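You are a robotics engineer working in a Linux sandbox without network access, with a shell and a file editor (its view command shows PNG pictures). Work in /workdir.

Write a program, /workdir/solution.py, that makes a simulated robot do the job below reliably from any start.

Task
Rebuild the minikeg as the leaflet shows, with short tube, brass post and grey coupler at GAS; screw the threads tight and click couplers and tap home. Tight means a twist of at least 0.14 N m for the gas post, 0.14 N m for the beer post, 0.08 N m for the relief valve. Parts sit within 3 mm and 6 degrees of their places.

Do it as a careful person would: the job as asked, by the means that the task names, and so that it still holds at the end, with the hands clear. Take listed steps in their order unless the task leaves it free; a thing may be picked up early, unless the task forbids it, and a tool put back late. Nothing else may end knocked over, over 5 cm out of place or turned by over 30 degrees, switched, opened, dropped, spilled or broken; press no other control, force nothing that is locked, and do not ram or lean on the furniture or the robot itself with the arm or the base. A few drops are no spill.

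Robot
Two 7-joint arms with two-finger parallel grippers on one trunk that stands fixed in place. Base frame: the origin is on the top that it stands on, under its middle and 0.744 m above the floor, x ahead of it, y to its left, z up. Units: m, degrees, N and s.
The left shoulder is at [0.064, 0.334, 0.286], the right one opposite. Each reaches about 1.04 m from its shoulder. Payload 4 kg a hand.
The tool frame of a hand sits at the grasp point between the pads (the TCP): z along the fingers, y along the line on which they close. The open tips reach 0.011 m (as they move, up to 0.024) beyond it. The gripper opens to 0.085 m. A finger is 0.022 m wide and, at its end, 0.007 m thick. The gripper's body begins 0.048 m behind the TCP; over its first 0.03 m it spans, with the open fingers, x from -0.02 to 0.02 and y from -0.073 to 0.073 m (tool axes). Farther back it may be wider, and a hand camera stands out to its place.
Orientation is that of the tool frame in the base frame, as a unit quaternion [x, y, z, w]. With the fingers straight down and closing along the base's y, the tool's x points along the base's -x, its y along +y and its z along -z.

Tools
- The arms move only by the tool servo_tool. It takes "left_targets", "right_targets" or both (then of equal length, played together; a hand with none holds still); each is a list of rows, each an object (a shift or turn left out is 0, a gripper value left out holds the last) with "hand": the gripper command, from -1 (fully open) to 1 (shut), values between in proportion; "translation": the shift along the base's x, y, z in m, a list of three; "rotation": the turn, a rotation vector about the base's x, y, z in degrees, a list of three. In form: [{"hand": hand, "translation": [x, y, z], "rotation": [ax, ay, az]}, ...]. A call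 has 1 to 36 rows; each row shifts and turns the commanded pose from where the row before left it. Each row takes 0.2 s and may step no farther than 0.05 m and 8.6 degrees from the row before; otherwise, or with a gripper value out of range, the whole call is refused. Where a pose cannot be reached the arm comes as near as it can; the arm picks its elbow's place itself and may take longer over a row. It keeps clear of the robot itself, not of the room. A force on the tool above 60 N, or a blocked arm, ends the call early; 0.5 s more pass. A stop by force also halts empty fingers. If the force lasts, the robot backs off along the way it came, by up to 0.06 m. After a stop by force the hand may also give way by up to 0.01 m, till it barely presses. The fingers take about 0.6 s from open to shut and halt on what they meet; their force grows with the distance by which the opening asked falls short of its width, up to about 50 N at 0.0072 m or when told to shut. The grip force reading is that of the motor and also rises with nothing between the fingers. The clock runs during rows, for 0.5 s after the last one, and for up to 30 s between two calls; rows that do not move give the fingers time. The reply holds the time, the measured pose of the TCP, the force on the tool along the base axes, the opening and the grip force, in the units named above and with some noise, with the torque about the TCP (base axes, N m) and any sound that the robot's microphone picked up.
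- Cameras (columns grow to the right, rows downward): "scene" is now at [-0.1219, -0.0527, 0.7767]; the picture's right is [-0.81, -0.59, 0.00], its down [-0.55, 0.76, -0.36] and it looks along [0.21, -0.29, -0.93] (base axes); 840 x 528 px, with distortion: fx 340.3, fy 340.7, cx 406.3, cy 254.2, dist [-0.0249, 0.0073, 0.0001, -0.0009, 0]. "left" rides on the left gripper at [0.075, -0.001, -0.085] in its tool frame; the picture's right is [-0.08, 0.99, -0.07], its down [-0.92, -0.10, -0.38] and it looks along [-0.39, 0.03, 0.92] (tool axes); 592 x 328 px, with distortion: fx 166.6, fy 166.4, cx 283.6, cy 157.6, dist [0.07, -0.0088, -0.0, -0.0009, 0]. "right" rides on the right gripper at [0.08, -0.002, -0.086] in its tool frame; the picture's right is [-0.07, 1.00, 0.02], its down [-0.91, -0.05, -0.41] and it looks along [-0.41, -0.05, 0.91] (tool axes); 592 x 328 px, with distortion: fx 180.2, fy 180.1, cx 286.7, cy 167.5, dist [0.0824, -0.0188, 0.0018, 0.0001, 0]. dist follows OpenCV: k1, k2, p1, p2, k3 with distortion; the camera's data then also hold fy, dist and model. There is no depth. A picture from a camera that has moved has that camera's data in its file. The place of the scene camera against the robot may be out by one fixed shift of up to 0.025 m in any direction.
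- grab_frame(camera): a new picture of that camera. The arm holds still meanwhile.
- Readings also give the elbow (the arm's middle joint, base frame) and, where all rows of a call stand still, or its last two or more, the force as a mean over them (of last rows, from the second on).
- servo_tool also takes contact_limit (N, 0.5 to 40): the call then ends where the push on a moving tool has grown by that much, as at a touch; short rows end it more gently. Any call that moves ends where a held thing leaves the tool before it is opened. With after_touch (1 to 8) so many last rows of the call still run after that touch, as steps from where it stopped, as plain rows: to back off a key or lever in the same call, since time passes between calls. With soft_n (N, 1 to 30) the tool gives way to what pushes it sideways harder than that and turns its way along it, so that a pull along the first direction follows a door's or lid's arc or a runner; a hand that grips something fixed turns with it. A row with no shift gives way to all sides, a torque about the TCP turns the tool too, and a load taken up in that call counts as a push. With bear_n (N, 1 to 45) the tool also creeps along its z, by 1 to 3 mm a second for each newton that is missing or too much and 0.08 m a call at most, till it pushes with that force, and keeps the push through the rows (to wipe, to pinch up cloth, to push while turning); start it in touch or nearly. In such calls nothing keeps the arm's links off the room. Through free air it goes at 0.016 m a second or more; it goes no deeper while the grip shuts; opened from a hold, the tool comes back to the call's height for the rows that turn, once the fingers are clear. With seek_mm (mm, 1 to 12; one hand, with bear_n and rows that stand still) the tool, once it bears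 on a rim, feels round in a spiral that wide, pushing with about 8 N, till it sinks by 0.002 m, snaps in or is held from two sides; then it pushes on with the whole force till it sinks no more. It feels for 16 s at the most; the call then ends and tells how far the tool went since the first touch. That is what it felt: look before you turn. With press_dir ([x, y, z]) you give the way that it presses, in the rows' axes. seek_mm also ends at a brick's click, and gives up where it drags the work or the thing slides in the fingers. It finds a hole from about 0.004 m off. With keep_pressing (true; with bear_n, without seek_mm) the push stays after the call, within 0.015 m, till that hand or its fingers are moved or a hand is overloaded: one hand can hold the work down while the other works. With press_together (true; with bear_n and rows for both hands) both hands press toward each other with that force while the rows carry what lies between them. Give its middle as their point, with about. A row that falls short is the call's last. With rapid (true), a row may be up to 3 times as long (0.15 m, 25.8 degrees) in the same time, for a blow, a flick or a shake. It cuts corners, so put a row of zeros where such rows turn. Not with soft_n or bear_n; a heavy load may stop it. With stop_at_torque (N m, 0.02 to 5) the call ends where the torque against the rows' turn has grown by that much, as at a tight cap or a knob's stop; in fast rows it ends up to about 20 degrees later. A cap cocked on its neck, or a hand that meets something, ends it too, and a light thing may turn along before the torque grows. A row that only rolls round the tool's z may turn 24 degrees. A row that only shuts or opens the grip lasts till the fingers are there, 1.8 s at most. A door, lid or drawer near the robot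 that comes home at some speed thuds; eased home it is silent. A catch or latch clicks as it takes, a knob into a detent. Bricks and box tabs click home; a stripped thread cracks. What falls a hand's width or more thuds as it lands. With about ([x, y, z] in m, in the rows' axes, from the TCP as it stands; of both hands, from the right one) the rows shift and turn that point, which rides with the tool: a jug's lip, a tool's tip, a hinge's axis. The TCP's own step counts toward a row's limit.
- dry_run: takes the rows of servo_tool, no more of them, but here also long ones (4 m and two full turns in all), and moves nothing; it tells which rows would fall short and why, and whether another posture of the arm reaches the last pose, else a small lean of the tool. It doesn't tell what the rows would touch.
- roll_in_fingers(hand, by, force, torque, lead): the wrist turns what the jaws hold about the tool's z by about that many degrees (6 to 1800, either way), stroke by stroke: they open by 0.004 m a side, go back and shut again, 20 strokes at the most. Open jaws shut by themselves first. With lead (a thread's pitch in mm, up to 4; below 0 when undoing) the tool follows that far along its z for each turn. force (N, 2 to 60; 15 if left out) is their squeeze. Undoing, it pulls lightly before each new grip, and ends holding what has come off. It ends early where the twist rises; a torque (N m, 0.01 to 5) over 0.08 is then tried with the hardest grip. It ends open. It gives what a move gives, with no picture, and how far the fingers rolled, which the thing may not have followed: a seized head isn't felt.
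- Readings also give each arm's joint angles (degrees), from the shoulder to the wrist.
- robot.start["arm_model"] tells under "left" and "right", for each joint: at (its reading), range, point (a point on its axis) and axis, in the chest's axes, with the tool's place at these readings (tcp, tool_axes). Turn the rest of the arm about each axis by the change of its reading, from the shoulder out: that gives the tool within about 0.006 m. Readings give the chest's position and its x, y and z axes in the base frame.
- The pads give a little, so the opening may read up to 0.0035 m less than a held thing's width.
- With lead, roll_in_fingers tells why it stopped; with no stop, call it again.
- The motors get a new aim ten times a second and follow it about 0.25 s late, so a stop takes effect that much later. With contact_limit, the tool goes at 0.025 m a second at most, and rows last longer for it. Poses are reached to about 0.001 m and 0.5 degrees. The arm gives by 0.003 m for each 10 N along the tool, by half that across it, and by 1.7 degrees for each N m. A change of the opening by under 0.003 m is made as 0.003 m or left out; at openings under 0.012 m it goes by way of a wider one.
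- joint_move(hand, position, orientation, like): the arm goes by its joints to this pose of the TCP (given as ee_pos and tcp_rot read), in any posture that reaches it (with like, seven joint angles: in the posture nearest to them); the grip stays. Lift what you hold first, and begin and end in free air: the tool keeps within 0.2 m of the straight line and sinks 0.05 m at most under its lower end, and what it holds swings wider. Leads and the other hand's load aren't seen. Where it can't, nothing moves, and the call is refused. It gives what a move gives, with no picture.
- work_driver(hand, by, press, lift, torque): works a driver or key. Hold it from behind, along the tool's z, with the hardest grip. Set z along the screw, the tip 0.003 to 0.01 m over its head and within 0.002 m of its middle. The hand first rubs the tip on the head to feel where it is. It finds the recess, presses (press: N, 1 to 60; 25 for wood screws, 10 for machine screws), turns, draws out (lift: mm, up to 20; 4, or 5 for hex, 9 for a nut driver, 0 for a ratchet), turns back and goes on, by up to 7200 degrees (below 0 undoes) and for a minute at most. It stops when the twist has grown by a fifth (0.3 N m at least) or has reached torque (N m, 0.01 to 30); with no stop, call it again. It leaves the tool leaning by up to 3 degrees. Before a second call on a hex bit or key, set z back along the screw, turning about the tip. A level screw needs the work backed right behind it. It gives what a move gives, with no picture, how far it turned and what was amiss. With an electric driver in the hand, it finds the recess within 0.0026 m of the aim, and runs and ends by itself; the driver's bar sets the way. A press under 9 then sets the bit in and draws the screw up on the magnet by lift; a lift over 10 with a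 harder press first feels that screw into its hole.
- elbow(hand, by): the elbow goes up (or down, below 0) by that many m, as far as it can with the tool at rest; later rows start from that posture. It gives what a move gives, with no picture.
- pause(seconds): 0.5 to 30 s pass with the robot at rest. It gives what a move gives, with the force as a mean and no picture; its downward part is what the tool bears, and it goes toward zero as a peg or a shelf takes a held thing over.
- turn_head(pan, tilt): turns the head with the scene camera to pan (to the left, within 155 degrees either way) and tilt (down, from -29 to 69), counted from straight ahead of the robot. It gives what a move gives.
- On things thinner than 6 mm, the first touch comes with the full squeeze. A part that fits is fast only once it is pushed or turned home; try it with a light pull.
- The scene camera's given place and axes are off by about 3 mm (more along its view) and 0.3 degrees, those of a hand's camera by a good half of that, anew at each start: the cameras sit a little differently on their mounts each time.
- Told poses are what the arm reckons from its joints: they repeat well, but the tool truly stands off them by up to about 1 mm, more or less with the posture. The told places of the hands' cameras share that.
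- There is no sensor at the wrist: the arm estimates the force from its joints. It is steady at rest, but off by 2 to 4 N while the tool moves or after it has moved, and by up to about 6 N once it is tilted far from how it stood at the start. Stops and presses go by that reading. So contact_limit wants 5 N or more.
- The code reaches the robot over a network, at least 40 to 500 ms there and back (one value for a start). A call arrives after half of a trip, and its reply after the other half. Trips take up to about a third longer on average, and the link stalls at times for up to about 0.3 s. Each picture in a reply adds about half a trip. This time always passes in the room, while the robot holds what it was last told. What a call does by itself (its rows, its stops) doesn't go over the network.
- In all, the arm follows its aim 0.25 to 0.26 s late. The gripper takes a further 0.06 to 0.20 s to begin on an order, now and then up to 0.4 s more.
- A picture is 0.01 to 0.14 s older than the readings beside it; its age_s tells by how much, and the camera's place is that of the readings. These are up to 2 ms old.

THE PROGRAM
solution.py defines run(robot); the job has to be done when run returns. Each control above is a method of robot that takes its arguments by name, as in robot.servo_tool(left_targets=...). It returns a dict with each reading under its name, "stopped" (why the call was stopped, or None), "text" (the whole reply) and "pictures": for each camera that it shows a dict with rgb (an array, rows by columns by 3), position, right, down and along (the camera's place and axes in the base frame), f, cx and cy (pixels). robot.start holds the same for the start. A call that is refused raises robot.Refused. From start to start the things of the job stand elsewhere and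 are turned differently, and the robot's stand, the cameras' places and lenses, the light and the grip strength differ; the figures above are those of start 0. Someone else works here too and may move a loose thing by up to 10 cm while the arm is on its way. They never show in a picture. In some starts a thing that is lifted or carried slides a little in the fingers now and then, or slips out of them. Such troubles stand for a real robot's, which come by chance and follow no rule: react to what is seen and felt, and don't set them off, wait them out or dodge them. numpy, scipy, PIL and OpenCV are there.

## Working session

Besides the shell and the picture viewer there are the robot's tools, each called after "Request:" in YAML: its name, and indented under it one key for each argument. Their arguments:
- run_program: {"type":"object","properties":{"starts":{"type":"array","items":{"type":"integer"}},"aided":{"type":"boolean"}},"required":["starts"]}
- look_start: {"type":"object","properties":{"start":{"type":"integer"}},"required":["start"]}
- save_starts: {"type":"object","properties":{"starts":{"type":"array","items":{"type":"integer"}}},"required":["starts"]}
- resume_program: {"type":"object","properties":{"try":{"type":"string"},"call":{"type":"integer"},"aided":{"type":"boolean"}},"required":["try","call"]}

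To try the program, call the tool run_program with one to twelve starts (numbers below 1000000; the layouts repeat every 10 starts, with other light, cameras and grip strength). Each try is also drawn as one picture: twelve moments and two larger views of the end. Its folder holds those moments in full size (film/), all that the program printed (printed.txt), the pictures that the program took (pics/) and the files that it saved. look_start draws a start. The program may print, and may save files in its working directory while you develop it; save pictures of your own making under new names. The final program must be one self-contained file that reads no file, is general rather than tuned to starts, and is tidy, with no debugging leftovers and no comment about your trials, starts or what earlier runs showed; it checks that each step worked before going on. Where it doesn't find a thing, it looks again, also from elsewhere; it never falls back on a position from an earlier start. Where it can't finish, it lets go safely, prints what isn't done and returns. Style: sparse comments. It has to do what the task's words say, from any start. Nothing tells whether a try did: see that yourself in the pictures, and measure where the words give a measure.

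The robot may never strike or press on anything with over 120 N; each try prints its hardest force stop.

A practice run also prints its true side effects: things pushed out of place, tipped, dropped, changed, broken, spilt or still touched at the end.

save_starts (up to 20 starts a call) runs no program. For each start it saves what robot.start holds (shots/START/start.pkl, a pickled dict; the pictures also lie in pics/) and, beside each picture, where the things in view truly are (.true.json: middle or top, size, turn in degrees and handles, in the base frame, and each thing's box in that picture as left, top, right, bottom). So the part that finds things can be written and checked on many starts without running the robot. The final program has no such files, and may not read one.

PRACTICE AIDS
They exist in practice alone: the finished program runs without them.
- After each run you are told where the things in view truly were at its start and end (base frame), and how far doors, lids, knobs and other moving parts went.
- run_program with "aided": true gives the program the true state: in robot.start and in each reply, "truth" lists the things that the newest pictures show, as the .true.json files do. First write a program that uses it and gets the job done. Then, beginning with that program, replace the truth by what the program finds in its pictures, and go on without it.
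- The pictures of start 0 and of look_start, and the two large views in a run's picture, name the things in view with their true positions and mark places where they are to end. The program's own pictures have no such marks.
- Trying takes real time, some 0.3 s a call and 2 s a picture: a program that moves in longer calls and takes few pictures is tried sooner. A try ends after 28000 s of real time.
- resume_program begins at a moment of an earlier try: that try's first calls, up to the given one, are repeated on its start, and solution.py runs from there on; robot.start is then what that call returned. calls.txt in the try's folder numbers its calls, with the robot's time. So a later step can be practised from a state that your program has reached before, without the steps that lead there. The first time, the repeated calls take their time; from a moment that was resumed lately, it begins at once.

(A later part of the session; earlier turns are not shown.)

```bash
cd /workdir && cat src/10_geometry.py src/20_parts.py src/40_motion.py
```

```text
"""Rebuilds the minikeg: relief valve, dip tubes, poppets, posts, couplers and tap."""
from collections import Counter
from contextlib import suppress
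from copy import copy
from dataclasses import dataclass, replace
from functools import cached_property
from itertools import islice, pairwise, product

import cv2
import numpy as np
from scipy.sparse.csgraph import dijkstra
from scipy.spatial.transform import Rotation

MM = 0.001
UP = np.array([0.0, 0.0, 1.0])


class Trouble(Exception):
    """A step did not work out, but may be tried again."""


class Refusal(Trouble):
    """The robot would not run a call."""


class Impasse(Exception):
    """The job cannot go on."""


# ---------------------------------------------------------------- geometry

def unit(v):
    v = np.asarray(v, float)
    return v / np.linalg.norm(v, axis=-1, keepdims=True)


def pose(at=(0, 0, 0), turn=(0, 0, 0)):
    """4x4 transform from a position and a rotation vector in radians."""
    T = np.eye(4)
    T[:3, :3] = cv2.Rodrigues(np.asarray(turn, float))[0]
    T[:3, 3] = at
    return T


def spin(axis, degrees):
    return pose(turn=np.radians(degrees) * np.eye(3)['xyz'.index(axis)])


def raised(T, height):
    return pose(height * UP) @ T


def apply(T, points):
    return np.asarray(points, float) @ T[:3, :3].T + T[:3, 3]


def inverse(T):
    return np.linalg.inv(T)


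def turn_between(A, B):
    """Rotation vector that takes the orientation of A to that of B."""
    return Rotation.from_matrix(B[:3, :3] @ A[:3, :3].T).as_rotvec()


def degrees_between(a, b):
    return np.degrees(np.arccos(np.clip(np.dot(unit(a), unit(b)), -1, 1)))


def angle_about(axis, a, b):
    """Radians from a to b round an axis that is square to both."""
    return np.arctan2((np.cross(a, b) * axis).sum(-1), (a * b).sum(-1))


def heading(v):
    return np.degrees(np.arctan2(v[1], v[0]))


def flat_distance(a, b):
    return np.linalg.norm(np.asarray(a)[..., :2] - np.asarray(b)[..., :2], axis=-1)


class Solid:
    """Convex body turned from a profile of (height, radius) pairs in mm."""

    def __init__(self, profile, paint='steel', sides=28, place=np.eye(4), stretch=(1, 1), weight=1.0):
        height, radius = np.array(profile, float).T * MM
        angle = (np.arange(sides) + 0.5) * 2 * np.pi / sides
        radius = radius / np.cos(np.pi / sides) ** (1 if sides < 8 else 0.5)
        ring = np.stack([np.outer(radius, np.cos(angle)) * stretch[0], np.outer(radius, np.sin(angle)) * stretch[1],
                         np.repeat(height[:, None], sides, 1)], -1)
        ring = apply(place, ring)
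        after = np.roll(ring, -1, 1)
        normals = unit(np.cross(after[:-1] - ring[:-1], ring[1:] - ring[:-1])).reshape(-1, 3)
        self.normals = np.vstack([normals, -place[:3, 2], place[:3, 2]])
        anchors = np.vstack([ring[:-1].reshape(-1, 3), ring[0, 0], ring[-1, 0]])
        self.offsets = (self.normals * anchors).sum(1)
        face = np.arange(len(normals)).reshape(-1, sides)
        below = np.vstack([np.full(sides, len(normals)), face])
        above = np.vstack([face, np.full(sides, len(normals) + 1)])
        self.starts = np.vstack([ring.reshape(-1, 3), ring[:-1].reshape(-1, 3)])
        self.ends = np.vstack([after.reshape(-1, 3), ring[1:].reshape(-1, 3)])
        self.left = np.concatenate([below.ravel(), np.roll(face, 1, 1).ravel()])
        self.right = np.concatenate([above.ravel(), face.ravel()])
        self.sharp = (self.normals[self.left] * self.normals[self.right]).sum(1) < 0.75
        self.corners = ring.reshape(-1, 3)
        self.middle = self.corners.mean(0)
        self.paint, self.weight = paint, weight

    def cylinder(self):
        """Ends and radius of the cylinder round the solid."""
        axis = self.normals[-1]
        along = (self.corners - self.middle) @ axis
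        radius = np.linalg.norm(self.corners - self.middle - along[:, None] * axis, axis=1).max()
        return self.middle + along.min() * axis, self.middle + along.max() * axis, radius

    def moved(self, T):
        other = copy(self)
        other.starts, other.ends, other.corners, other.middle = (apply(T, p) for p in (self.starts, self.ends, self.corners, self.middle))
        other.normals = self.normals @ T[:3, :3].T
        other.offsets = self.offsets + other.normals @ T[:3, 3]
        return other

    def crossing(self, eye, points):
        """Where the lines from the eye (0) through the points (1) enter the solid; inf if they miss it."""
        rate = (points - eye) @ self.normals.T
        with np.errstate(divide='ignore', invalid='ignore'):
            t = (self.offsets - self.normals @ eye) / rate
        enter = np.where(rate < 0, t, -np.inf).max(1)
        leave = np.where(rate > 0, t, np.inf).min(1)
        return np.where((enter < leave) & (leave > 0), enter, np.inf)


def box(low, high, **more):
    low, high = np.array(low, float), np.array(high, float)
    centre = pose((low + high) / 2 * [MM, MM, 0])
    place = more.pop('place', np.eye(4)) @ centre
    return Solid([(low[2], 1), (high[2], 1)], sides=4, stretch=(high - low)[:2] / 2, place=place, **more)


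def hole(height, radius, **more):
    return Solid([(height - 0.05, radius), (height + 0.05, radius)], 'hole', **more)


def outline(solids, eye, spacing):
    """Visible edges of a body: points, directions, weights, and whether each borders on the background."""
    found = []
    for index, s in enumerate(solids):
        facing = s.normals @ eye > s.offsets
        rim = facing[s.left] != facing[s.right]
        shown = np.flatnonzero(rim | (facing[s.left] & s.sharp))
        span = s.ends[shown] - s.starts[shown]
        seen = np.linalg.norm(np.cross(span, unit(s.starts[shown] - eye)), axis=1)
        count = np.ceil(seen / spacing + 1e-9).astype(int)
        edge = np.repeat(np.arange(len(shown)), count)
        along = (np.arange(len(edge)) - (np.cumsum(count) - count)[edge] + 0.5) / count[edge]
        found.append(np.column_stack([s.starts[shown][edge] + along[:, None] * span[edge], unit(span)[edge],
                                      (seen / count)[edge] * s.weight, rim[shown][edge], np.full(len(edge), index)]))
    found = np.vstack(found)
    found = found[found[:, 6] > 0.02 * spacing]
    points, owner = found[:, :3], found[:, 8]
    nearest = np.full(len(points), np.inf)
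    for index, s in enumerate(solids):
        others = owner != index
        nearest[others] = np.minimum(nearest[others], s.crossing(eye, points[others]))
    keep = nearest > 1 - 1e-5
    outer = (found[:, 7] > 0) & np.isinf(nearest)
    return points[keep], found[keep, 3:6], found[keep, 6], outer[keep]


# ---------------------------------------------------------------- the kit (sizes in mm, origin at a part's foot)

def post(paint):
    return [Solid([(0, 13), (26, 13)], paint, sides=6), Solid([(26, 12.7), (29, 12.6), (29.6, 11.2)], paint, weight=0.5),
            Solid([(29.6, 7.6), (46.7, 7.6), (48, 6.3)], paint), hole(0, 9.8), hole(48, 4.1)]


def coupler(paint):
    return [Solid([(0, 14.4), (38.6, 14.4), (42, 11.9)], paint), Solid([(3, 16.5), (10.2, 16.5)], paint), hole(0, 10.2)]


def tube(length, radius=4.3):
    return [Solid([(length - 1.3, 8), (length, 8)]), Solid([(0, radius), (length - 1.3, radius)]), hole(length, 3.5)]


def pipe(start, end, radius, **more):
    """A steel pipe between two points (x, z)."""
    out, up = np.subtract(end, start)
    place = pose([start[0] * MM, 0, start[1] * MM]) @ spin('y', np.degrees(np.arctan2(out, up)))
    return Solid([(0, radius), (np.hypot(out, up), radius)], place=place, **more)


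SHAPES = {
    'relief valve': [Solid([(8.8, 10), (26, 10), (27, 9)], 'red'), Solid([(0, 4.3), (8.8, 4.3)], 'brass', weight=1.5),
                     Solid([(27, 2.2), (29, 2.2)], 'pin', weight=0.5)],
    'short tube': tube(44),
    'long tube': tube(127),
    'poppet': [Solid([(7.5, 5.9), (20, 6.1)]), Solid([(20, 2.9), (39.5, 2.9), (41, 1.8)]), Solid([(0, 2.8), (7.5, 2.8)], weight=0.5)],
    'gas post': post('brass'),
    'beer post': post('steel'),
    'gas coupler': coupler('grey') + [pipe((14.3, 30), (35.5, 30), 3.6, weight=1.5)],
    'beer coupler': coupler('black') + [hole(42, 5.5)],
    'tap': [Solid([(15, 9.9), (38.7, 9.9), (41, 7.5)]), Solid([(41, 4), (69.4, 7), (73, 5.5)], 'blue'),
            Solid([(0, 5), (15, 5)], weight=0.3), pipe((9.8, 30.3), (39.7, 30.3), 3.5), pipe((39.7, 30.3), (46, 21), 3.5, weight=0.5)],
}

# Of thin, shiny parts that lie on their side, a picture shows the highlight rather than the outline.
HIGHLIGHTS = {
    'short tube': tube(44, 3),
    'long tube': tube(127, 3),
    'poppet': [Solid([(8.5, 5), (19, 5)], weight=0.7), Solid([(19, 1.9), (40, 1.9), (41, 1.3)]), Solid([(0.3, 1.7), (8.5, 1.7)])],
}
TUBE_ENDS = [Solid([(125.7, 7.6), (127, 7.6)]), Solid([(0.1, 4.3), (125.7, 4.3)], weight=0), hole(0, 3.8)]

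POSTS = ('gas post', 'beer post')
LENGTH = {kind: max(s.corners[:, 2].max() for s in solids if s.paint != 'hole') for kind, solids in SHAPES.items()}

# How a part can rest: its tilt, its roll about its own axis, and the turn after which it looks the same.
RESTS = {
    'relief valve': [(90, 0, 360), (0, 0, 0), (180, 0, 0)],
    'short tube': [(0, 0, 0), (84.6, 0, 360), (180, 0, 0)],
    'long tube': [(88.2, 0, 360), (0, 0, 0)],
    'poppet': [(0, 0, 0), (90, 0, 360)],
    'gas post': [(90, 0, 360), (0, 0, 60), (180, 0, 60)],
    'beer post': [(90, 0, 360), (0, 0, 60), (180, 0, 60)],
    'gas coupler': [(93.5, 73, 360), (93.5, -73, 360), (0, 0, 360), (180, 0, 360)],
    'beer coupler': [(93.9, 0, 360), (0, 0, 0), (180, 0, 0)],
    'tap': [(90, 82, 360), (90, -82, 360), (0, 0, 360)],
}


def resting(kind, tilt, roll):
    """Pose of a part that rests on z = 0 with its middle over the origin."""
    T = spin('y', tilt) @ spin('z', roll) @ pose([0, 0, -LENGTH[kind] / 2])
    return raised(T, -min(apply(T, s.corners)[:, 2].min() for s in SHAPES[kind] if s.paint != 'hole'))


# How deep a part may stand in a block's hole.
SINKS = {'relief valve': 8.8 * MM, 'short tube': 42 * MM, 'long tube': 125 * MM, 'poppet': 7.5 * MM, 'tap': 15 * MM}

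PORTS = {'GAS': np.array([-58, 0, 0]) * MM, 'BEER': np.array([58, 0, 0]) * MM, 'lid': np.array([0, -32, 0]) * MM}


def port(name, paint):
    place = pose(PORTS[name])
    return [Solid([(141.4, 16), (142.2, 16)], paint, place=place),
            Solid([(142.2, 9.15), (152.3, 9.15), (153.4, 8)], place=place, weight=0.3), hole(152, 5.3, place=place)]


KEG_RADIUS, KEG_TOP, BOSS_TOP = 96 * MM, 142 * MM, 153.4
KEG_PORTS = port('GAS', 'red') + port('BEER', 'blue')
KEG_BODY = [Solid([(9, 94.5), (123, 94.5), (141.2, 83)], sides=48, weight=0.3), Solid([(0, 96), (9, 96)], 'black', 48, weight=0.3)]
KEG_LID = [Solid([(141.2, 1), (142, 1)], stretch=(32, 56), weight=0.3), hole(152, 5, place=pose(PORTS['lid']))]
KEG = KEG_BODY + KEG_PORTS + KEG_LID
BAIL = [pipe(a, b, 2.2).moved(pose(0.151 * UP) @ spin('x', -90)) for a, b in pairwise([(-20, 10), (-14, 44), (14, 44), (20, 10)])]
BAIL += [pipe((x, 143), (x, 153), 2.2).moved(pose([0, 0.01, 0])) for x in (-20, 20)]

TABLE = np.array([0.75, 1.4])
LEAFLET = [box([-1, -210, 0], [0, 210, 305], place=spin('y', -30)), box([-193, -210, 0], [-2, 210, 1])]
BLOCKS = np.array([[190, 60, 40], [190, 60, 20], [190, 20, 60], [190, 40, 60]]) * MM


# ---------------------------------------------------------------- the robot

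def tip_reach(opening):
    """How far the fingertips stand beyond the TCP."""
    return -0.0327 + np.sqrt(0.05715 ** 2 - (opening / 2 - 0.0057) ** 2)


def hand_balls(opening):
    """Balls (x, y, z, radius) that cover the hand; the first PAD_BALLS of them are the pads."""
    half, tip = opening / 2, tip_reach(opening)
    spots = [(0, 0.004)] + [(x, z) for x in (-0.0075, 0.0075) for z in (0.004, 0.017, 0.029)]
    pads = [(x, s * (half + 0.0035), tip - z, 0.0045) for s in (-1, 1) for x, z in spots]
    near, far = np.array([half + 0.012, tip - 0.05]), np.array([0.046 + 0.13 * opening, -0.062 - 0.17 * opening])
    links = [(0, s * y, z, 0.021) for s in (-1, 1) for y, z in np.linspace(near, far, 3)]
    body = [(0, -0.02, -0.07, 0.026), (0, 0.02, -0.07, 0.026), (-0.044, 0, -0.094, 0.021), (0.08, 0, -0.095, 0.031)]
    body += [(0.062, y, -0.152, 0.027) for y in (-0.03, 0, 0.03)] + [(0, 0, -z, 0.045) for z in (0.122, 0.16, 0.2, 0.24)]
    return np.array(pads + links + body)


PAD_BALLS, WIDE, LIGHT_GIVE = 14, 0.085, 1.2 * MM


def part_balls(kind):
    """Balls that cover a part, in its own frame."""
    balls = []
    for a, b, radius in (solid.cylinder() for solid in SHAPES[kind] if solid.paint != 'hole'):
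        length = np.linalg.norm(b - a)
        inset = min(radius, length / 2) * unit(b - a)
        balls += [[*centre, radius] for centre in np.linspace(a + inset, b - inset, int(length / 0.015) + 1)]
    return np.array(balls)


@dataclass
class Obstacle:
    """A box, or a cylinder round its z, with its middle at T."""
    T: np.ndarray
    half: np.ndarray
    round: bool = False

    def distance(self, points):
        local = np.abs((points - self.T[:3, 3]) @ self.T[:3, :3])
        x, y, z = np.moveaxis(local, -1, 0)
        over = [np.hypot(x, y) - self.half[0]] if self.round else [x - self.half[0], y - self.half[1]]
        over = np.array(over + [z - self.half[2]])
        return np.sqrt((np.maximum(over, 0) ** 2).sum(0)) + np.minimum(over.max(0), 0)

    def hides(self, eye, points):
        """Whether the obstacle stands between the eye and each point."""
        start, ends = apply(inverse(self.T), eye), apply(inverse(self.T), points)
        rate = ends - start + 1e-12
        a, b = (-self.half - start) / rate, (self.half - start) / rate
        enter, leave = np.minimum(a, b), np.maximum(a, b)
        if self.round:
            square = (rate[..., :2] ** 2).sum(-1)
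            middle = -(rate[..., :2] @ start[:2]) / square
            chord = middle ** 2 - (start[:2] @ start[:2] - self.half[0] ** 2) / square
            chord = np.where(chord > 0, np.sqrt(np.abs(chord)), -9)
            enter[..., :2], leave[..., :2] = (middle - chord)[..., None], (middle + chord)[..., None]
        return np.maximum(enter.max(-1), 0) < np.minimum(leave.min(-1), 1)


def column(foot, radius, height):
    return Obstacle(pose(np.add(foot, height / 2 * UP)), np.array([radius, radius, height / 2]), True)


def rod(a, b, radius):
    axis = unit(b - a)
    across = np.cross(UP, axis)
    T = pose((a + b) / 2, unit(across + 1e-9) * np.arccos(np.clip(axis[2], -1, 1)))
    return Obstacle(T, np.array([radius, radius, np.linalg.norm(b - a) / 2]), True)


def rods(solids, T, margin):
    """Obstacles round the solids of a body."""
    cylinders = [solid.cylinder() for solid in solids if solid.paint != 'hole']
    return [rod(*apply(T, [a - margin * unit(b - a), b + margin * unit(b - a)]), radius + margin) for a, b, radius in cylinders]


def finger_boxes(tool, opening):
    """Boxes round what a hand's camera sees of its own gripper."""
    half, tip = opening / 2, tip_reach(opening)
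< truncated lines 344-433 >
...pt; also whether each is valid."""
        q = np.array(q, float)
        for _ in range(rounds):
            T, pivots, axes = self.forward(q)
            turn = Rotation.from_matrix(goals[:, :3, :3] @ T[:, :3, :3].transpose(0, 2, 1)).as_rotvec()
            error = np.hstack([goals[:, :3, 3] - T[:, :3, 3], 0.3 * turn])
            J = np.concatenate([np.cross(axes, T[:, None, :3, 3] - pivots), 0.3 * axes], 2)
            J[:, 2] = 0
            step = (J @ np.linalg.solve(J.transpose(0, 2, 1) @ J + 5e-5 * np.eye(6), error[..., None]))[..., 0]
            q += step / np.maximum(1, np.abs(step).max(1, keepdims=True) / 0.7)
        q = (q + np.pi) % (2 * np.pi) - np.pi
        margin = np.radians([8, 5, 8, 1.2, 8, 4, 7])
        within = ((q > self.low + margin) & (q < self.high - margin)).all(1) & (q[:, 3] > np.radians(13))
        return q, within & (np.linalg.norm(error, axis=1) < 0.001)

    def seeds(self, goals, swivel):
        """Elbow-up postures close to those for the tool poses."""
        wrist = goals[:, :3, 3] - 0.31 * goals[:, :3, 2] - self.pivots[1]
        ahead = np.cross(self.axes[1], UP)
        out = np.hypot(wrist[:, 0], wrist[:, 1])
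        span = np.clip(np.hypot(out, wrist[:, 2]), 0.2, 0.73)
        q = np.zeros((len(goals), 7))
        q[:, 0] = self.zero[0] + self.axes[0, 2] * (np.arctan2(wrist[:, 1], wrist[:, 0]) - np.arctan2(ahead[1], ahead[0]))
        q[:, 1] = np.arctan2(out, wrist[:, 2]) - np.arccos((0.421 ** 2 + span ** 2 - 0.314 ** 2) / (2 * 0.421 * span))
        q[:, 3] = np.pi - np.arccos((0.421 ** 2 + 0.314 ** 2 - span ** 2) / (2 * 0.421 * 0.314))
        q[:, 2] = swivel
        T, _, axes = self.forward(q)
        bend = np.cross(T[:, :3, 2], goals[:, :3, 2])
        q[:, 4] = angle_about(axes[:, 4], axes[:, 5], bend)
        q[:, 5] = np.clip(np.arctan2(np.linalg.norm(bend, axis=1), (T[:, :3, 2] * goals[:, :3, 2]).sum(1)), 0.3, 2.2)
        T, _, axes = self.forward(q)
        q[:, 6] = angle_about(axes[:, 6], T[:, :3, 1], goals[:, :3, 1])
        return q

    def balls(self, q, opening, load=None):
        """Centres and radii of balls that cover pads, hand, load, forearm and upper arm, in this order."""
        T, pivots, _ = self.forward(q)
        hand = hand_balls(opening)
        if load is not None:
            carried = part_balls(load.kind)
            hand = np.vstack([hand, np.column_stack([apply(load.T, carried[:, :3]), carried[:, 3]])])
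        centres = [hand[:, :3] @ T[:, :3, :3].transpose(0, 2, 1) + T[:, None, :3, 3]]
        for a, b, count in ((5, 3, 6), (3, 1, 7)):
            share = np.arange(count)[:, None] / count
            centres.append(pivots[:, None, a] * (1 - share) + pivots[:, None, b] * share)
        return np.concatenate(centres, 1), np.concatenate([hand[:, 3], np.full(6, 0.055), np.full(7, 0.062)])

    def limbs(self):
        """The arm as it stands now, as obstacles."""
        T, pivots, _ = self.forward(self.joints)
        T, pivots = T[0], pivots[0]
        beyond = [(a - 0.05 * unit(b - a), b + 0.05 * unit(b - a)) for a, b in (pivots[[1, 3]], pivots[[3, 5]])]
        return [column(self.base, 0.05, 0.33), rod(*beyond[0], 0.06), rod(*beyond[1], 0.055),
                rod(apply(T, [0, 0, -0.35]), apply(T, [0, 0, -0.1]), 0.05),
                Obstacle(T @ pose([0.02, 0, -0.07]), np.array([0.08, 0.075, 0.1]))]

    def command(self, control, aim, **arguments):
        """Runs a move. A stop that it did not ask for is trouble, and a third knock ends the job."""
        stopped = self.link.call(control, **arguments)['stopped']
        self.aim = self.tool if stopped else aim
        if stopped and 'left the tool' in stopped:
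            raise Trouble('it has slipped out of the hand')
        if stopped and not {'contact_limit', 'stop_at_torque'} & set(arguments):
            self.link.knocks += 1
            raise (Impasse if self.link.knocks > 2 else Trouble)(stopped)
        return not stopped

    def slide(self, goal, step=0.04, **options):
        """Straight move of the tool; tells whether it ran to its end."""
        shift, turn = goal[:3, 3] - self.aim[:3, 3], np.degrees(turn_between(self.aim, goal))
        count = int(np.clip(np.ceil(max(np.linalg.norm(shift) / step, np.linalg.norm(turn) / 8)), 1, 36))
        rows = [{'translation': (shift / count).tolist(), 'rotation': (turn / count).tolist()}] * count
        return self.command('servo_tool', goal, **{f'{self.name}_targets': rows}, **options)

    def miss(self, goal):
        """Distance from a pose, with a turn counted at a lever of 0.1 m."""
        return np.linalg.norm(goal[:3, 3] - self.tool[:3, 3]) + 0.1 * np.linalg.norm(turn_between(self.tool, goal))

    def settle(self, goal):
        """Straight move through free air, checked at its end."""
        for _ in range(2):
            self.slide(goal, 0.015)
            if self.miss(goal) < 2.5 * MM:
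                return
            self.aim = self.tool
        raise Trouble('the hand does not get to its place')

    def feel(self, goal):
        """Slow, straight move; tells whether it got there, and backs off from a touch."""
        back = self.aim[:3, 3] - goal[:3, 3]
        if np.linalg.norm(back) < 0.1 * MM or self.slide(goal, 0.006, contact_limit=10):
            return True
        self.slide(pose(0.012 * unit(back)) @ self.aim)
        self.aim = self.tool
        return False

    @property
    def give(self):
        """How far the tool is held above its aim."""
        return self.tool[2, 3] - self.aim[2, 3]

    def lower(self, depth, give=LIGHT_GIVE):
        """Lowers the tool in small steps, by that depth at most, till it rests on something; tells whether it does."""
        end = self.aim[2, 3] - depth
        while self.give < give:
            if self.aim[2, 3] < end + 0.1 * MM:
                return False
            self.slide(raised(self.aim, max(end - self.aim[2, 3], -2 * MM)))
        self.ease_off()
        return True

    def ease_off(self):
        self.slide(raised(self.aim, self.give - 0.3 * MM), 1.5 * MM)

    def rise(self, height):
        self.slide(raised(self.aim, height), 0.02)

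    def set_opening(self, opening):
        rows = [{'hand': float(np.clip(1 - opening / 0.0425, -1, 1))}]
        self.command('servo_tool', self.aim, **{f'{self.name}_targets': rows})

    def roll(self, degrees, torque, lead):
        """Grips, rolls clockwise and opens; gives the reason for a stop."""
        stopped = self.link.call('roll_in_fingers', hand=self.name, by=degrees, torque=torque, lead=lead)['stopped']
        self.aim = self.tool
        return stopped or ''

    def swing(self, q, splits=2):
        """Move by the joints to a posture, in halves where the robot finds no way in one."""
        goal = self.forward(q)[0][0]
        try:
            self.command('joint_move', goal, hand=self.name, position=goal[:3, 3].tolist(), like=np.degrees(q).tolist(),
                         orientation=Rotation.from_matrix(goal[:3, :3]).as_quat().tolist())
        except Refusal:
            if not splits:
                raise
            for posture in ((self.joints + q) / 2, q):
                self.swing(posture, splits - 1)


@dataclass
class Approach:
    """A way to a tool pose: the posture at a hover above it, and the posture at the pose."""
    arm: Arm
    index: int
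    goal: np.ndarray
    hover: np.ndarray
    posture: np.ndarray
    cost: float


class Planner:
    """Finds postures and paths that keep an arm clear of what is known to be in the room."""

    def __init__(self, arms, scene):
        self.arms, self.scene = arms, scene
        self.random = np.random.default_rng(0)

    def other(self, arm):
        return self.arms[1 - self.arms.index(arm)]

    def gaps(self, points, skip, more=()):
        """Distance from each point to the table or the nearest thing on it."""
        gaps = points[..., 2] - self.scene.table_z
        low, high = points.reshape(-1, 3).min(0, initial=9), points.reshape(-1, 3).max(0, initial=-9)
        for obstacle in [*self.scene.obstacles(skip), *MAST, *more]:
            if obstacle.distance((low + high) / 2) < np.linalg.norm(high - low) / 2 + 0.1:
                gaps = np.minimum(gaps, obstacle.distance(points))
        return gaps

    def hand_fits(self, goals, opening, skip=()):
        """Whether there is room for the hand alone at each tool pose."""
        balls = hand_balls(opening)
        centres = balls[:, :3] @ goals[..., :3, :3].swapaxes(-1, -2) + goals[..., None, :3, 3]
        return (self.gaps(centres, skip) > balls[:, 3]).all(-1)

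    def clearance(self, arm, q, opening, load=None, skip=(), moving=False):
        """For each posture, the smallest gap at the pads and load, and the smallest gap elsewhere."""
        centres, radii = arm.balls(q, opening, load)
        hand = len(radii) - 13
        gaps = self.gaps(centres, skip, [column(self.other(arm).base, 0.055, 0.33)] + self.other(arm).limbs()[1:] * moving)
        gaps[:, :hand + 1] = np.minimum(gaps[:, :hand + 1], column(arm.base, 0.06, 0.34).distance(centres[:, :hand + 1]))
        upper = np.linalg.norm(centres[:, :hand, None] - centres[:, None, -7:], axis=-1).min(2) - 0.062
        gaps[:, :hand] = np.minimum(gaps[:, :hand], upper)
        gaps -= radii
        fine = np.r_[:PAD_BALLS, len(hand_balls(opening)):hand]
        return gaps[:, fine].min(1), np.delete(gaps[:, :-2], fine, 1).min(1)

    def approaches(self, arm, goals, opening, lift, load=None, skip=()):
        """Ways to those of the tool poses that the arm can reach straight down from a hover, best first."""
        goals = np.reshape(goals, (-1, 4, 4))
        swivels = np.radians([0, 30, -30, 65, -65])
        near = np.flatnonzero(np.linalg.norm(goals[:, :3, 3] - 0.31 * goals[:, :3, 2] - arm.pivots[1], axis=1) < 0.75)
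        near = near[self.hand_fits(goals[near], opening, skip)]
        index, swivel = np.tile(near, len(swivels)), np.repeat(swivels, len(near))
        if not len(index):
            return []
        q, ok = arm.solve(goals[index], arm.seeds(goals[index], swivel))
        index, q = index[ok], q[ok]
        if not len(index):
            return []
        hover, ok = arm.solve(pose(lift * UP) @ goals[index], q, 7)
        ok &= (np.abs(hover - q).max(1) < 1.0) & (np.minimum(q[:, 5], hover[:, 5]) > np.radians(10))
        index, q, hover = index[ok], q[ok], hover[ok]
        if not len(index):
            return []
        steps = np.linspace(0, 1, 2 + int(lift / 0.03))[:, None, None] if lift else np.zeros((1, 1, 1))
        fine, wide = self.clearance(arm, (q + steps * (hover - q)).reshape(-1, 7), opening, None, skip)
        fine, wide = fine.reshape(len(steps), -1).min(0), wide.reshape(len(steps), -1).min(0)
        ok = (fine > 0) & (wide > 0.002) if lift else (fine > 0.018) & (wide > 0.008)
        if load is not None:
            ok &= self.clearance(arm, hover, opening, load, skip)[0] > 0.003
        to_limit = np.degrees(np.minimum(np.minimum(q, hover) - arm.low, arm.high - np.maximum(q, hover)))
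        cost = (0.25 * np.abs(hover - arm.joints).max(1) + 0.5 * np.abs(q[:, 2]) + (np.clip(1 - to_limit / 25, 0, 1) ** 2).sum(1)
                + 3 * np.clip(1 - wide / 0.03, 0, 1) ** 2 + np.clip(1 - q[:, 5] / 0.5, 0, 1))
        order = [i for i in np.argsort(cost) if ok[i]]
        best = {index[i]: i for i in reversed(order)}
        return [Approach(arm, index[i], goals[index[i]], hover[i], q[i], cost[i]) for i in order if best[index[i]] == i]

    def detours(self, arm, start, goal, count):
        """Postures over those given and between them, with the hand higher."""
        shares = np.r_[[0] * 3, [1] * 3, [0.5] * 3, np.clip(self.random.uniform(-0.3, 1.3, count), 0, 1)][:, None]
        shifts = np.vstack([np.outer([0.05, 0.12, 0.2] * 3, UP), self.random.uniform([-0.15, -0.15, 0.03], [0.15, 0.15, 0.35], (count, 3))])
        seeds = start + shares * (goal - start)
        poses, (first, last) = arm.forward(seeds)[0], arm.forward([start, goal])[0][:, :3, 3]
        poses[:, :3, 3] = first + shares * (last - first) + shifts
        found, ok = arm.solve(poses, seeds)
        return found[ok & (np.abs(found - seeds).max(1) < 2)]

    def route(self, arm, start, goal, opening, load, moving=False):
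        """Postures to pass on the way between two; a load stays over the table, and if possible well within its edges."""
        ends = np.array([start, goal])
        levers = np.array([0.6, 0.6, 0.3, 0.55, 0.25, 0.33, 0.1])

        def gaps(q):
            return np.minimum(*self.clearance(arm, q, opening, load, moving=moving))
        end_gaps, end_places = gaps(ends), arm.forward(ends)[0][:, :3, 3]

        def free(q, margin):
            places = arm.forward(q)[0][:, :3, 3]
            apart = np.linalg.norm(places[:, None] - end_places, axis=2)
            clear = gaps(q) > np.minimum(margin, (np.minimum(end_gaps, 0.02) - 0.003 + 0.2 * apart).min(1))
            inside = self.scene.inside_table
            return clear & (load is None or inside(places) > min(10 * margin - 0.07, inside(end_places).min() - margin))

        def joined(a, b, margin):
            return free(np.linspace(a, b, 8 + int(np.linalg.norm((a - b) * levers) / 0.015)), margin).all()

        if joined(*ends, 0.025):
            return ends
        for count, margin in ((12, 0.025), (40, 0.018), (70, 0.008)):
            vias = np.vstack([ends, self.detours(arm, *ends, count)])
            nodes = vias[free(vias, margin)]
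            lengths = np.linalg.norm((nodes[:, None] - nodes) * levers, axis=2) + 0.08
            for share in (0.5, 0.25, 0.75):
                a, b = np.nonzero(np.triu(np.isfinite(lengths)))
                blocked = ~free(nodes[a] + share * (nodes[b] - nodes[a]), margin)
                lengths[a[blocked], b[blocked]] = lengths[b[blocked], a[blocked]] = np.inf
            while (onward := dijkstra(lengths, indices=1, return_predecessors=True)[1])[0] >= 0:
                path = [0]
                while path[-1] != 1 and joined(nodes[path[-1]], nodes[onward[path[-1]]], margin):
                    path.append(onward[path[-1]])
                if path[-1] == 1:
                    return nodes[path]
                lengths[path[-1], onward[path[-1]]] = lengths[onward[path[-1]], path[-1]] = np.inf
        return []

    def travel(self, arm, goal):
        """Moves the arm to a posture, if a path leads there."""
        path = self.route(arm, arm.joints, goal, arm.opening, arm.load, moving=True)
        for a, b in zip(path, path[1:]):
            hops = int((np.abs(b - a) / np.r_[[0.8] * 6, 2]).max()) + 1
            for q in np.linspace(a, b, hops + 1)[1:]:
                if np.abs(q - arm.joints).max() > 0.005:
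                    arm.swing(q)
        return len(path) > 0


def from_above(at, direction):
    """Tool pose with the fingers down and the camera's side toward a direction in degrees."""
    return pose(at) @ spin('z', direction) @ spin('x', 180)
```

```bash
cd /workdir && sed -n 78,176p src/40_motion.py
```

```text
    return [rod(*apply(T, [a - margin * unit(b - a), b + margin * unit(b - a)]), radius + margin) for a, b, radius in cylinders]


def finger_boxes(tool, opening):
    """Boxes round what a hand's camera sees of its own gripper."""
    half, tip = opening / 2, tip_reach(opening)
    boxes = [Obstacle(pose([0, 0, -0.078]), np.array([0.022, 0.05, 0.033]))]
    for s in (-1, 1):
        near, far = np.array([0, s * (half + 0.012), tip - 0.04]), np.array([0, s * (0.032 + 0.13 * opening), -0.075])
        link = pose((near + far) / 2) @ spin('x', -np.degrees(np.arctan2(*(near - far)[1:])))
        boxes += [Obstacle(pose([0, s * (half + 0.0035), tip - 0.025]), np.array([0.012, 0.0047, 0.025])),
                  Obstacle(pose([0, s * (half + 0.011), tip - 0.03]), np.array([0.009, 0.007, 0.026])),
                  Obstacle(link, np.array([0.021, 0.017, np.linalg.norm(near - far) / 2 + 0.008]))]
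    return [Obstacle(tool @ b.T, b.half) for b in boxes]


MAST = [column([0, 0, 0], 0.055, 0.12), Obstacle(pose([-0.005, 0, 0.14]), np.array([0.075, 0.04, 0.08])),
        rod(np.array([0, 0, 0.15]), np.array([-0.15, 0, 0.72]), 0.028), column([-0.14, 0, 0.68], 0.13, 0.25)]


class Link:
    """The robot's controls, their newest readings, and how many push fits have been heard to click and not to pop."""

    def __init__(self, robot):
        self.robot = robot
        self.readings = dict(robot.start)
        self.knocks = self.clicks = 0

    def call(self, control, **arguments):
        try:
            reply = getattr(self.robot, control)(**arguments)
        except self.robot.Refused as refusal:
            raise Refusal(f'{control} was refused: {refusal}')
        self.readings.update(reply)
        heard = str(reply.get('heard'))
        self.clicks += heard.count('snap') + heard.count('click') - heard.count('pop')
        return reply


class Arm:
    """One arm: its readings, its kinematics and its plain moves. The aim is the pose last commanded."""

    def __init__(self, link, name):
        self.link, self.name = link, name
        start = link.robot.start
        model = start['arm_model'][name]
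        origin, axes = np.array(start['chest position']), np.array(start['chest axes']).T
        self.zero = np.radians(model['at'])
        self.low, self.high = np.radians(model['range']).T
        self.pivots = origin + np.array(model['point']) @ axes.T
        self.axes = unit(np.array(model['axis']) @ axes.T)
        self.tcp, self.tool_axes = origin + axes @ model['tcp'], axes @ np.array(model['tool_axes']).T
        self.base = self.pivots[0] * [1, 1, 0]
        self.rest = self.base + [0.17, 0.29 * np.sign(self.base[1]), 0.36]
        self.plate = Obstacle(pose(self.base), np.array([0.054, 0.054, 0.02]))
        self.camera_fix = np.eye(4)
        self.aim, self.load = self.tool, None

    def reading(self, what):
        return np.array(self.link.readings[f'{self.name}_{what}'], float)

    @property
    def tool(self):
        T = pose(self.reading('ee_pos'))
        T[:3, :3] = Rotation.from_quat(self.reading('tcp_rot')).as_matrix()
        return T

    @property
    def joints(self):
        return np.radians(self.reading('joint angles'))

    @property
    def opening(self):
        return float(self.reading('gripper_width'))

    @property
    def force(self):
        return np.linalg.norm(self.reading('ft_force'))

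    def forward(self, q):
        """For each posture: the tool's pose, and a point on and the direction of each joint's axis."""
        change = np.atleast_2d(q) - self.zero
        R, t = np.tile(np.eye(3), (len(change), 1, 1)), np.zeros((len(change), 3))
        pivots, axes = [], []
        for pivot, axis, angle in zip(self.pivots, self.axes, change.T[:, :, None, None]):
            pivots.append(R @ pivot + t)
            axes.append(R @ axis)
            K = np.cross(np.eye(3), axis)
            R = R @ (np.eye(3) + np.sin(angle) * K + (1 - np.cos(angle)) * (K @ K))
            t = pivots[-1] - R @ pivot
        T = np.tile(np.eye(4), (len(change), 1, 1))
        T[:, :3, :3], T[:, :3, 3] = R @ self.tool_axes, R @ self.tcp + t
        return T, np.stack(pivots, 1), np.stack(axes, 1)

    def solve(self, goals, q, rounds=14):
        """Postures for tool poses, from the seeds q whose third joint is kept; also whether each is valid."""
        q = np.array(q, float)
        for _ in range(rounds):
            T, pivots, axes = self.forward(q)
```

```bash
cd /workdir && cat src/50_scene.py
```

```text
# ---------------------------------------------------------------- what is known of the room

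@dataclass(eq=False)
class Part:
    """A part of the kit: its pose, how deep it stands in a hole, and how well the pictures bear it out."""
    kind: str
    T: np.ndarray
    buried: float = 0.0
    share: float = 0.0
    evidence: float = 0.0
    yellow: float = 0.0

    @cached_property
    def solids(self):
        if self.lying and self.kind in HIGHLIGHTS:
            return HIGHLIGHTS[self.kind]
        return SHAPES[self.kind] + [Solid([(-1, 17), (self.buried / MM, 17)], 'hole', weight=0)] * bool(self.buried)

    @property
    def lying(self):
        return abs(self.T[2, 2]) < 0.8

    @property
    def sprawls(self):
        return self.lying and self.kind == 'long tube'

    @property
    def middle(self):
        return apply(self.T, [0, 0, LENGTH[self.kind] / 2])

    @property
    def spine(self):
        return apply(self.T, np.outer(np.linspace(0.1, 0.9, 5), LENGTH[self.kind] * UP))

    @property
    def foot(self):
        """Height of the lowest point."""
        return min(apply(self.T, s.corners)[:, 2].min() for s in SHAPES[self.kind] if s.paint != 'hole')

    def obstacles(self, margin=0.0):
        return rods(SHAPES[self.kind], self.T, margin)


@dataclass(frozen=True)
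class Seat:
    """Where a part goes. The heights are those of its foot in the keg's frame (mm): clear of what it
    goes over, on the rim if it misses, resting loose in the seat, and home."""
    kind: str
    port: str
    clear: float
    rim: float
    rests: float
    home: float
    turn: float = 0.0

    def at(self, scene, height, turn=0.0):
        return scene.keg @ pose(PORTS[self.port] + height * MM * UP) @ spin('z', self.turn + turn)


STEPS = [Seat('relief valve', 'lid', 153.4, 153.4, 149.8, 144.5),
         Seat('short tube', 'GAS', 153.4, 153.4, 112, 112), Seat('long tube', 'BEER', 153.4, 153.4, 29, 29),
         Seat('poppet', 'GAS', 156.2, 156.2, 148.7, 148.7), Seat('poppet', 'BEER', 156.2, 156.2, 148.7, 148.7),
         Seat('gas post', 'GAS', 190, 153.4, 149, 143), Seat('beer post', 'BEER', 190, 153.4, 149, 143),
         Seat('gas coupler', 'GAS', 191, 191, 174.4, 173, 90), Seat('beer coupler', 'BEER', 191, 191, 174.4, 173),
         Seat('tap', 'BEER', 215, 215, 202, 200.6, -90)]
TWISTS = {'relief valve': 0.12, 'gas post': 0.2, 'beer post': 0.2}
PUSH_FITS = ('gas coupler', 'beer coupler', 'tap')


class Scene:
    """The furniture, the loose parts, and for each filled seat its part's pose in the keg's frame."""

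    def __init__(self):
        self.table_z = 0.0
        self.table = self.leaflet = self.keg = None
        self.blocks, self.loose, self.fitted, self.unknown = [], [], {}, []

    def inside_table(self, points):
        """How far the points lie inside the table's edges."""
        return (TABLE / 2 - np.abs(apply(inverse(self.table), points)[..., :2])).min(-1)

    def fill(self, seat, T):
        self.fitted[seat] = inverse(self.keg) @ T

    def empty_seats(self):
        return [seat for seat in STEPS if seat not in self.fitted]

    def below(self, seat):
        """The filled seats at a seat's port."""
        return [other for other in self.fitted if other.port == seat.port]

    def unsecured(self):
        """The seats whose parts merely rest there."""
        return [seat for seat in self.fitted if seat.home == seat.rests and seat == self.below(seat)[-1]]

    def fitted_parts(self, skip=()):
        return [Part(seat.kind, self.keg @ T) for seat, T in self.fitted.items() if seat not in skip]

    def keg_solids(self):
        return KEG + [solid.moved(T) for seat, T in self.fitted.items() for solid in SHAPES[seat.kind]]

    def furniture(self):
        found = list(self.blocks)
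        if self.leaflet is not None:
            found += [Obstacle(self.leaflet @ pose([-0.077, 0, 0.132]) @ spin('y', -30), np.array([0.01, 0.22, 0.162])),
                      Obstacle(self.leaflet @ pose([-0.15, 0, 0.1]), np.array([0.05, 0.222, 0.1]))]
        if self.keg is not None:
            found.append(column(self.keg[:3, 3], KEG_RADIUS, 0.14))
        return found

    def obstacles(self, skip=()):
        found = self.furniture() + self.unknown
        if self.keg is not None:
            found += [column(apply(self.keg, place), 9 * MM, (BOSS_TOP - 0.5) * MM) for place in PORTS.values()] + rods(BAIL, self.keg, 0)
        if self.leaflet is not None:
            back = np.sign(self.table[:3, 0] @ -self.leaflet[:3, 0])
            found.append(Obstacle(self.table @ pose([back * (TABLE[0] / 2 + 0.48), 0, 0]), np.array([0.5, 2, 2])))
        return found + [o for part in self.loose + self.fitted_parts(skip) if part not in skip for o in part.obstacles(1.5 * MM)]

    def bodies(self):
        """The solids and poses of the table, the blocks and the keg."""
        slab = Obstacle(raised(self.table, -MM), np.array([*TABLE / 2, MM]))
        return [([box(-b.half / MM, b.half / MM)], b.T) for b in [slab] + self.blocks] + [(KEG + BAIL, self.keg)]

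    def ground(self, point):
        """The spot under a point on the table, on a block or on the keg."""
        tops = [o.T[2, 3] + o.half[2] for o in self.blocks + [column(self.keg[:3, 3], 0.085, KEG_TOP)]
                if o.distance(np.array([*point[:2], o.T[2, 3]])) < 0]
        return np.array([*point[:2], max([self.table_z] + [top for top in tops if top < point[2]])])

    def pushed(self, part, shift):
        """Where a part comes to rest after a level push; a little farther on if it goes over an edge."""
        start, end = self.ground(part.middle), self.ground(part.middle + shift)
        return replace(part, T=pose(end - start + 0.25 * (start[2] - end[2]) * unit(shift)) @ part.T)


SWEEP_RANGE = 0.38


def sight_angle(picture, tool):
    """Degrees between the tool's z and the middle of the free part of a hand camera's picture."""
    along = tool[:3, :3].T @ picture['along']
    upper_edge = np.degrees(np.arctan2(-along[0], along[2]) - np.arctan(picture['cy'] / picture['f']))
    return max((upper_edge + 33) / 2, 10)


class Eyes:
    """Takes pictures, and moves a hand to where its camera sees a point."""

    def __init__(self, link, arms, planner):
        self.link, self.arms, self.planner, self.scene = link, arms, planner, planner.scene
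        start = link.robot.start['pictures']
        self.mount = {arm: apply(inverse(arm.tool), start[arm.name]['position']) for arm in arms}
        self.sight = {arm: sight_angle(start[arm.name], arm.tool) for arm in arms}
        self.frame = {arm: View(start[arm.name], arm.tool) for arm in arms}
        for arm in arms:
            self.frame[arm].mask(finger_boxes(arm.tool, arm.opening), 0)

    def picture(self, camera):
        return self.link.call('grab_frame', camera=camera)['pictures'][camera]

    def from_head(self, pan):
        self.link.call('turn_head', pan=pan, tilt=66)
        view = View(self.picture('scene'))
        view.mask(MAST[:3] + [o for arm in self.arms for o in arm.limbs()], 0)
        return view

    def from_hand(self, arm, level):
        """A picture of things at that height."""
        view = View(self.picture(arm.name), arm.tool)
        view.T = arm.tool @ arm.camera_fix @ inverse(arm.tool) @ view.T
        robot = finger_boxes(arm.tool, arm.opening) + arm.limbs()[:2] + self.planner.other(arm).limbs() + MAST[:3]
        load = Part(arm.load.kind, arm.tool @ arm.load.T).obstacles(2 * MM) if arm.load else []
        view.mask(robot + load + self.scene.furniture(), level)
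        view.arm = arm
        return view

    def park(self, arm):
        if np.linalg.norm(arm.tool[:3, 3] - arm.rest) > 0.02:
            ways = self.planner.approaches(arm, [from_above(arm.rest, a) for a in range(0, 360, 30)], arm.opening, 0, arm.load)
            if not any(self.planner.travel(arm, way.hover) for way in ways[:4]):
                raise Trouble(f'no way to rest the {arm.name} arm')

    def go(self, ways):
        """Takes the first of the ways to whose hover a path leads."""
        for way in ways[:4]:
            self.park(self.planner.other(way.arm))
            with suppress(Refusal):
                if self.planner.travel(way.arm, way.hover):
                    return way
        raise Trouble('no clear path')

    def fixtures(self):
        return self.scene.furniture() + MAST[:3] + [column(arm.base, 0.05, 0.33) for arm in self.arms]

    def viewpoints(self, arm, point, distance, slant, unlike, fussy):
        """Ways to poses from which a hand camera sees a point, slant degrees off the vertical.
        Unless fussy, the point may lie to one side in the picture, and the view may be more like the others."""
        goals, around = [], point + disc(0.021, 0.02)
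        screens = [o for o in self.fixtures() if o.distance(point) > 0.003]
        for direction, aside in product(range(0, 360, 30), (0,) if fussy else (0, -22, 22)):
            T = from_above([0, 0, 0], direction) @ spin('y', min(self.sight[arm] - slant, 0))
            eye = point - distance * (T @ spin('y', -self.sight[arm]) @ spin('x', aside))[:3, 2]
            blocked = any((o.hides(eye, around) & (o.distance(around) >= min(o.distance(point), 0.02))).any() for o in screens)
            if not blocked and all(degrees_between(eye - point, view.eye - point) > (22 if fussy else 12) for view in unlike):
                goals.append(pose(eye - T[:3, :3] @ self.mount[arm]) @ T)
        return self.planner.approaches(arm, goals, arm.opening, 0, arm.load)

    def look(self, point, distance, slant, arms=None, unlike=()):
        """A picture of a point from about that distance, unlike the views given."""
        point = np.asarray(point, float)
        tiers = (0, slant), (0.035, slant), (0.035, 15), (0.04, 25), (0.08, 25), (0.08, 40), (0.15, 25), (0.15, 45), (0.25, 45)
        for farther, angle in tiers:
            ways = [w for arm in arms or self.arms for w in self.viewpoints(arm, point, distance + farther, angle, unlike, farther < 0.04)]
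            with suppress(Trouble):
                way = self.go(sorted(ways, key=lambda w: w.cost + 0.7 * flat_distance(w.arm.tool[:3, 3], point)))
                return self.from_hand(way.arm, point[2])
        raise Trouble('no viewpoint in reach')

    def sweep(self, centre, radius, views=(), least=5):
        """Pictures that, with those given, show the table round a place twice over."""
        scene, views, fixtures = self.scene, list(views), self.fixtures()
        points = disc(radius, 0.03) + [*centre[:2], scene.table_z + 0.01]
        points = points[(scene.inside_table(points) > 0.01) & np.all([o.distance(points) > 0.012 for o in fixtures], 0)]
        stations = [from_above(spot + [*centre[:2], scene.table_z + 0.19], a) for spot in disc(radius + 0.1, 0.1) for a in range(0, 360, 60)]
        options = []
        for arm in self.arms:
            for way in self.planner.approaches(arm, stations, arm.opening, 0, arm.load):
                seen = self.frame[arm].shows(apply(self.frame[arm].tool @ inverse(way.goal), points), SWEEP_RANGE)
                for fixture in fixtures:
                    seen[seen] = ~fixture.hides(apply(way.goal, self.mount[arm]), points[seen])
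                options.append((way, seen))
        times = sum((view.shows(points, SWEEP_RANGE) for view in views), np.zeros(len(points)))
        while True:
            wanted = np.maximum(2 - times, 0) ** 2
            options = [(way, seen) for way, seen in options if wanted @ seen >= least]
            if not options:
                return views
            options.sort(key=lambda option: wanted @ option[1] / (1.5 + option[0].cost + self.effort(option[0])))
            way, seen = options.pop()
            try:
                self.go([way])
                views.append(self.from_hand(way.arm, scene.table_z))
                times += np.maximum(views[-1].shows(points, SWEEP_RANGE), 0.5 * seen)
            except Trouble:
                options = [option for option in options if option[0].arm is not way.arm or np.abs(option[0].hover - way.hover)[:4].max() > 0.5]

    def handiest(self, goals, opening, lift):
        """The ways of both arms to some tool poses, the handiest first."""
        ways = [way for arm in self.arms for way in self.planner.approaches(arm, goals, opening, lift)]
        return sorted(ways, key=lambda way: way.cost + self.effort(way) + degrees_between(way.goal[:3, 2], -UP) / 15)

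    def effort(self, way):
        """Roughly, the radians that the arms have to turn for a way."""
        other = self.planner.other(way.arm)
        return np.abs(way.hover - way.arm.joints).max() + 3 * np.linalg.norm(other.tool[:3, 3] - other.rest)
```

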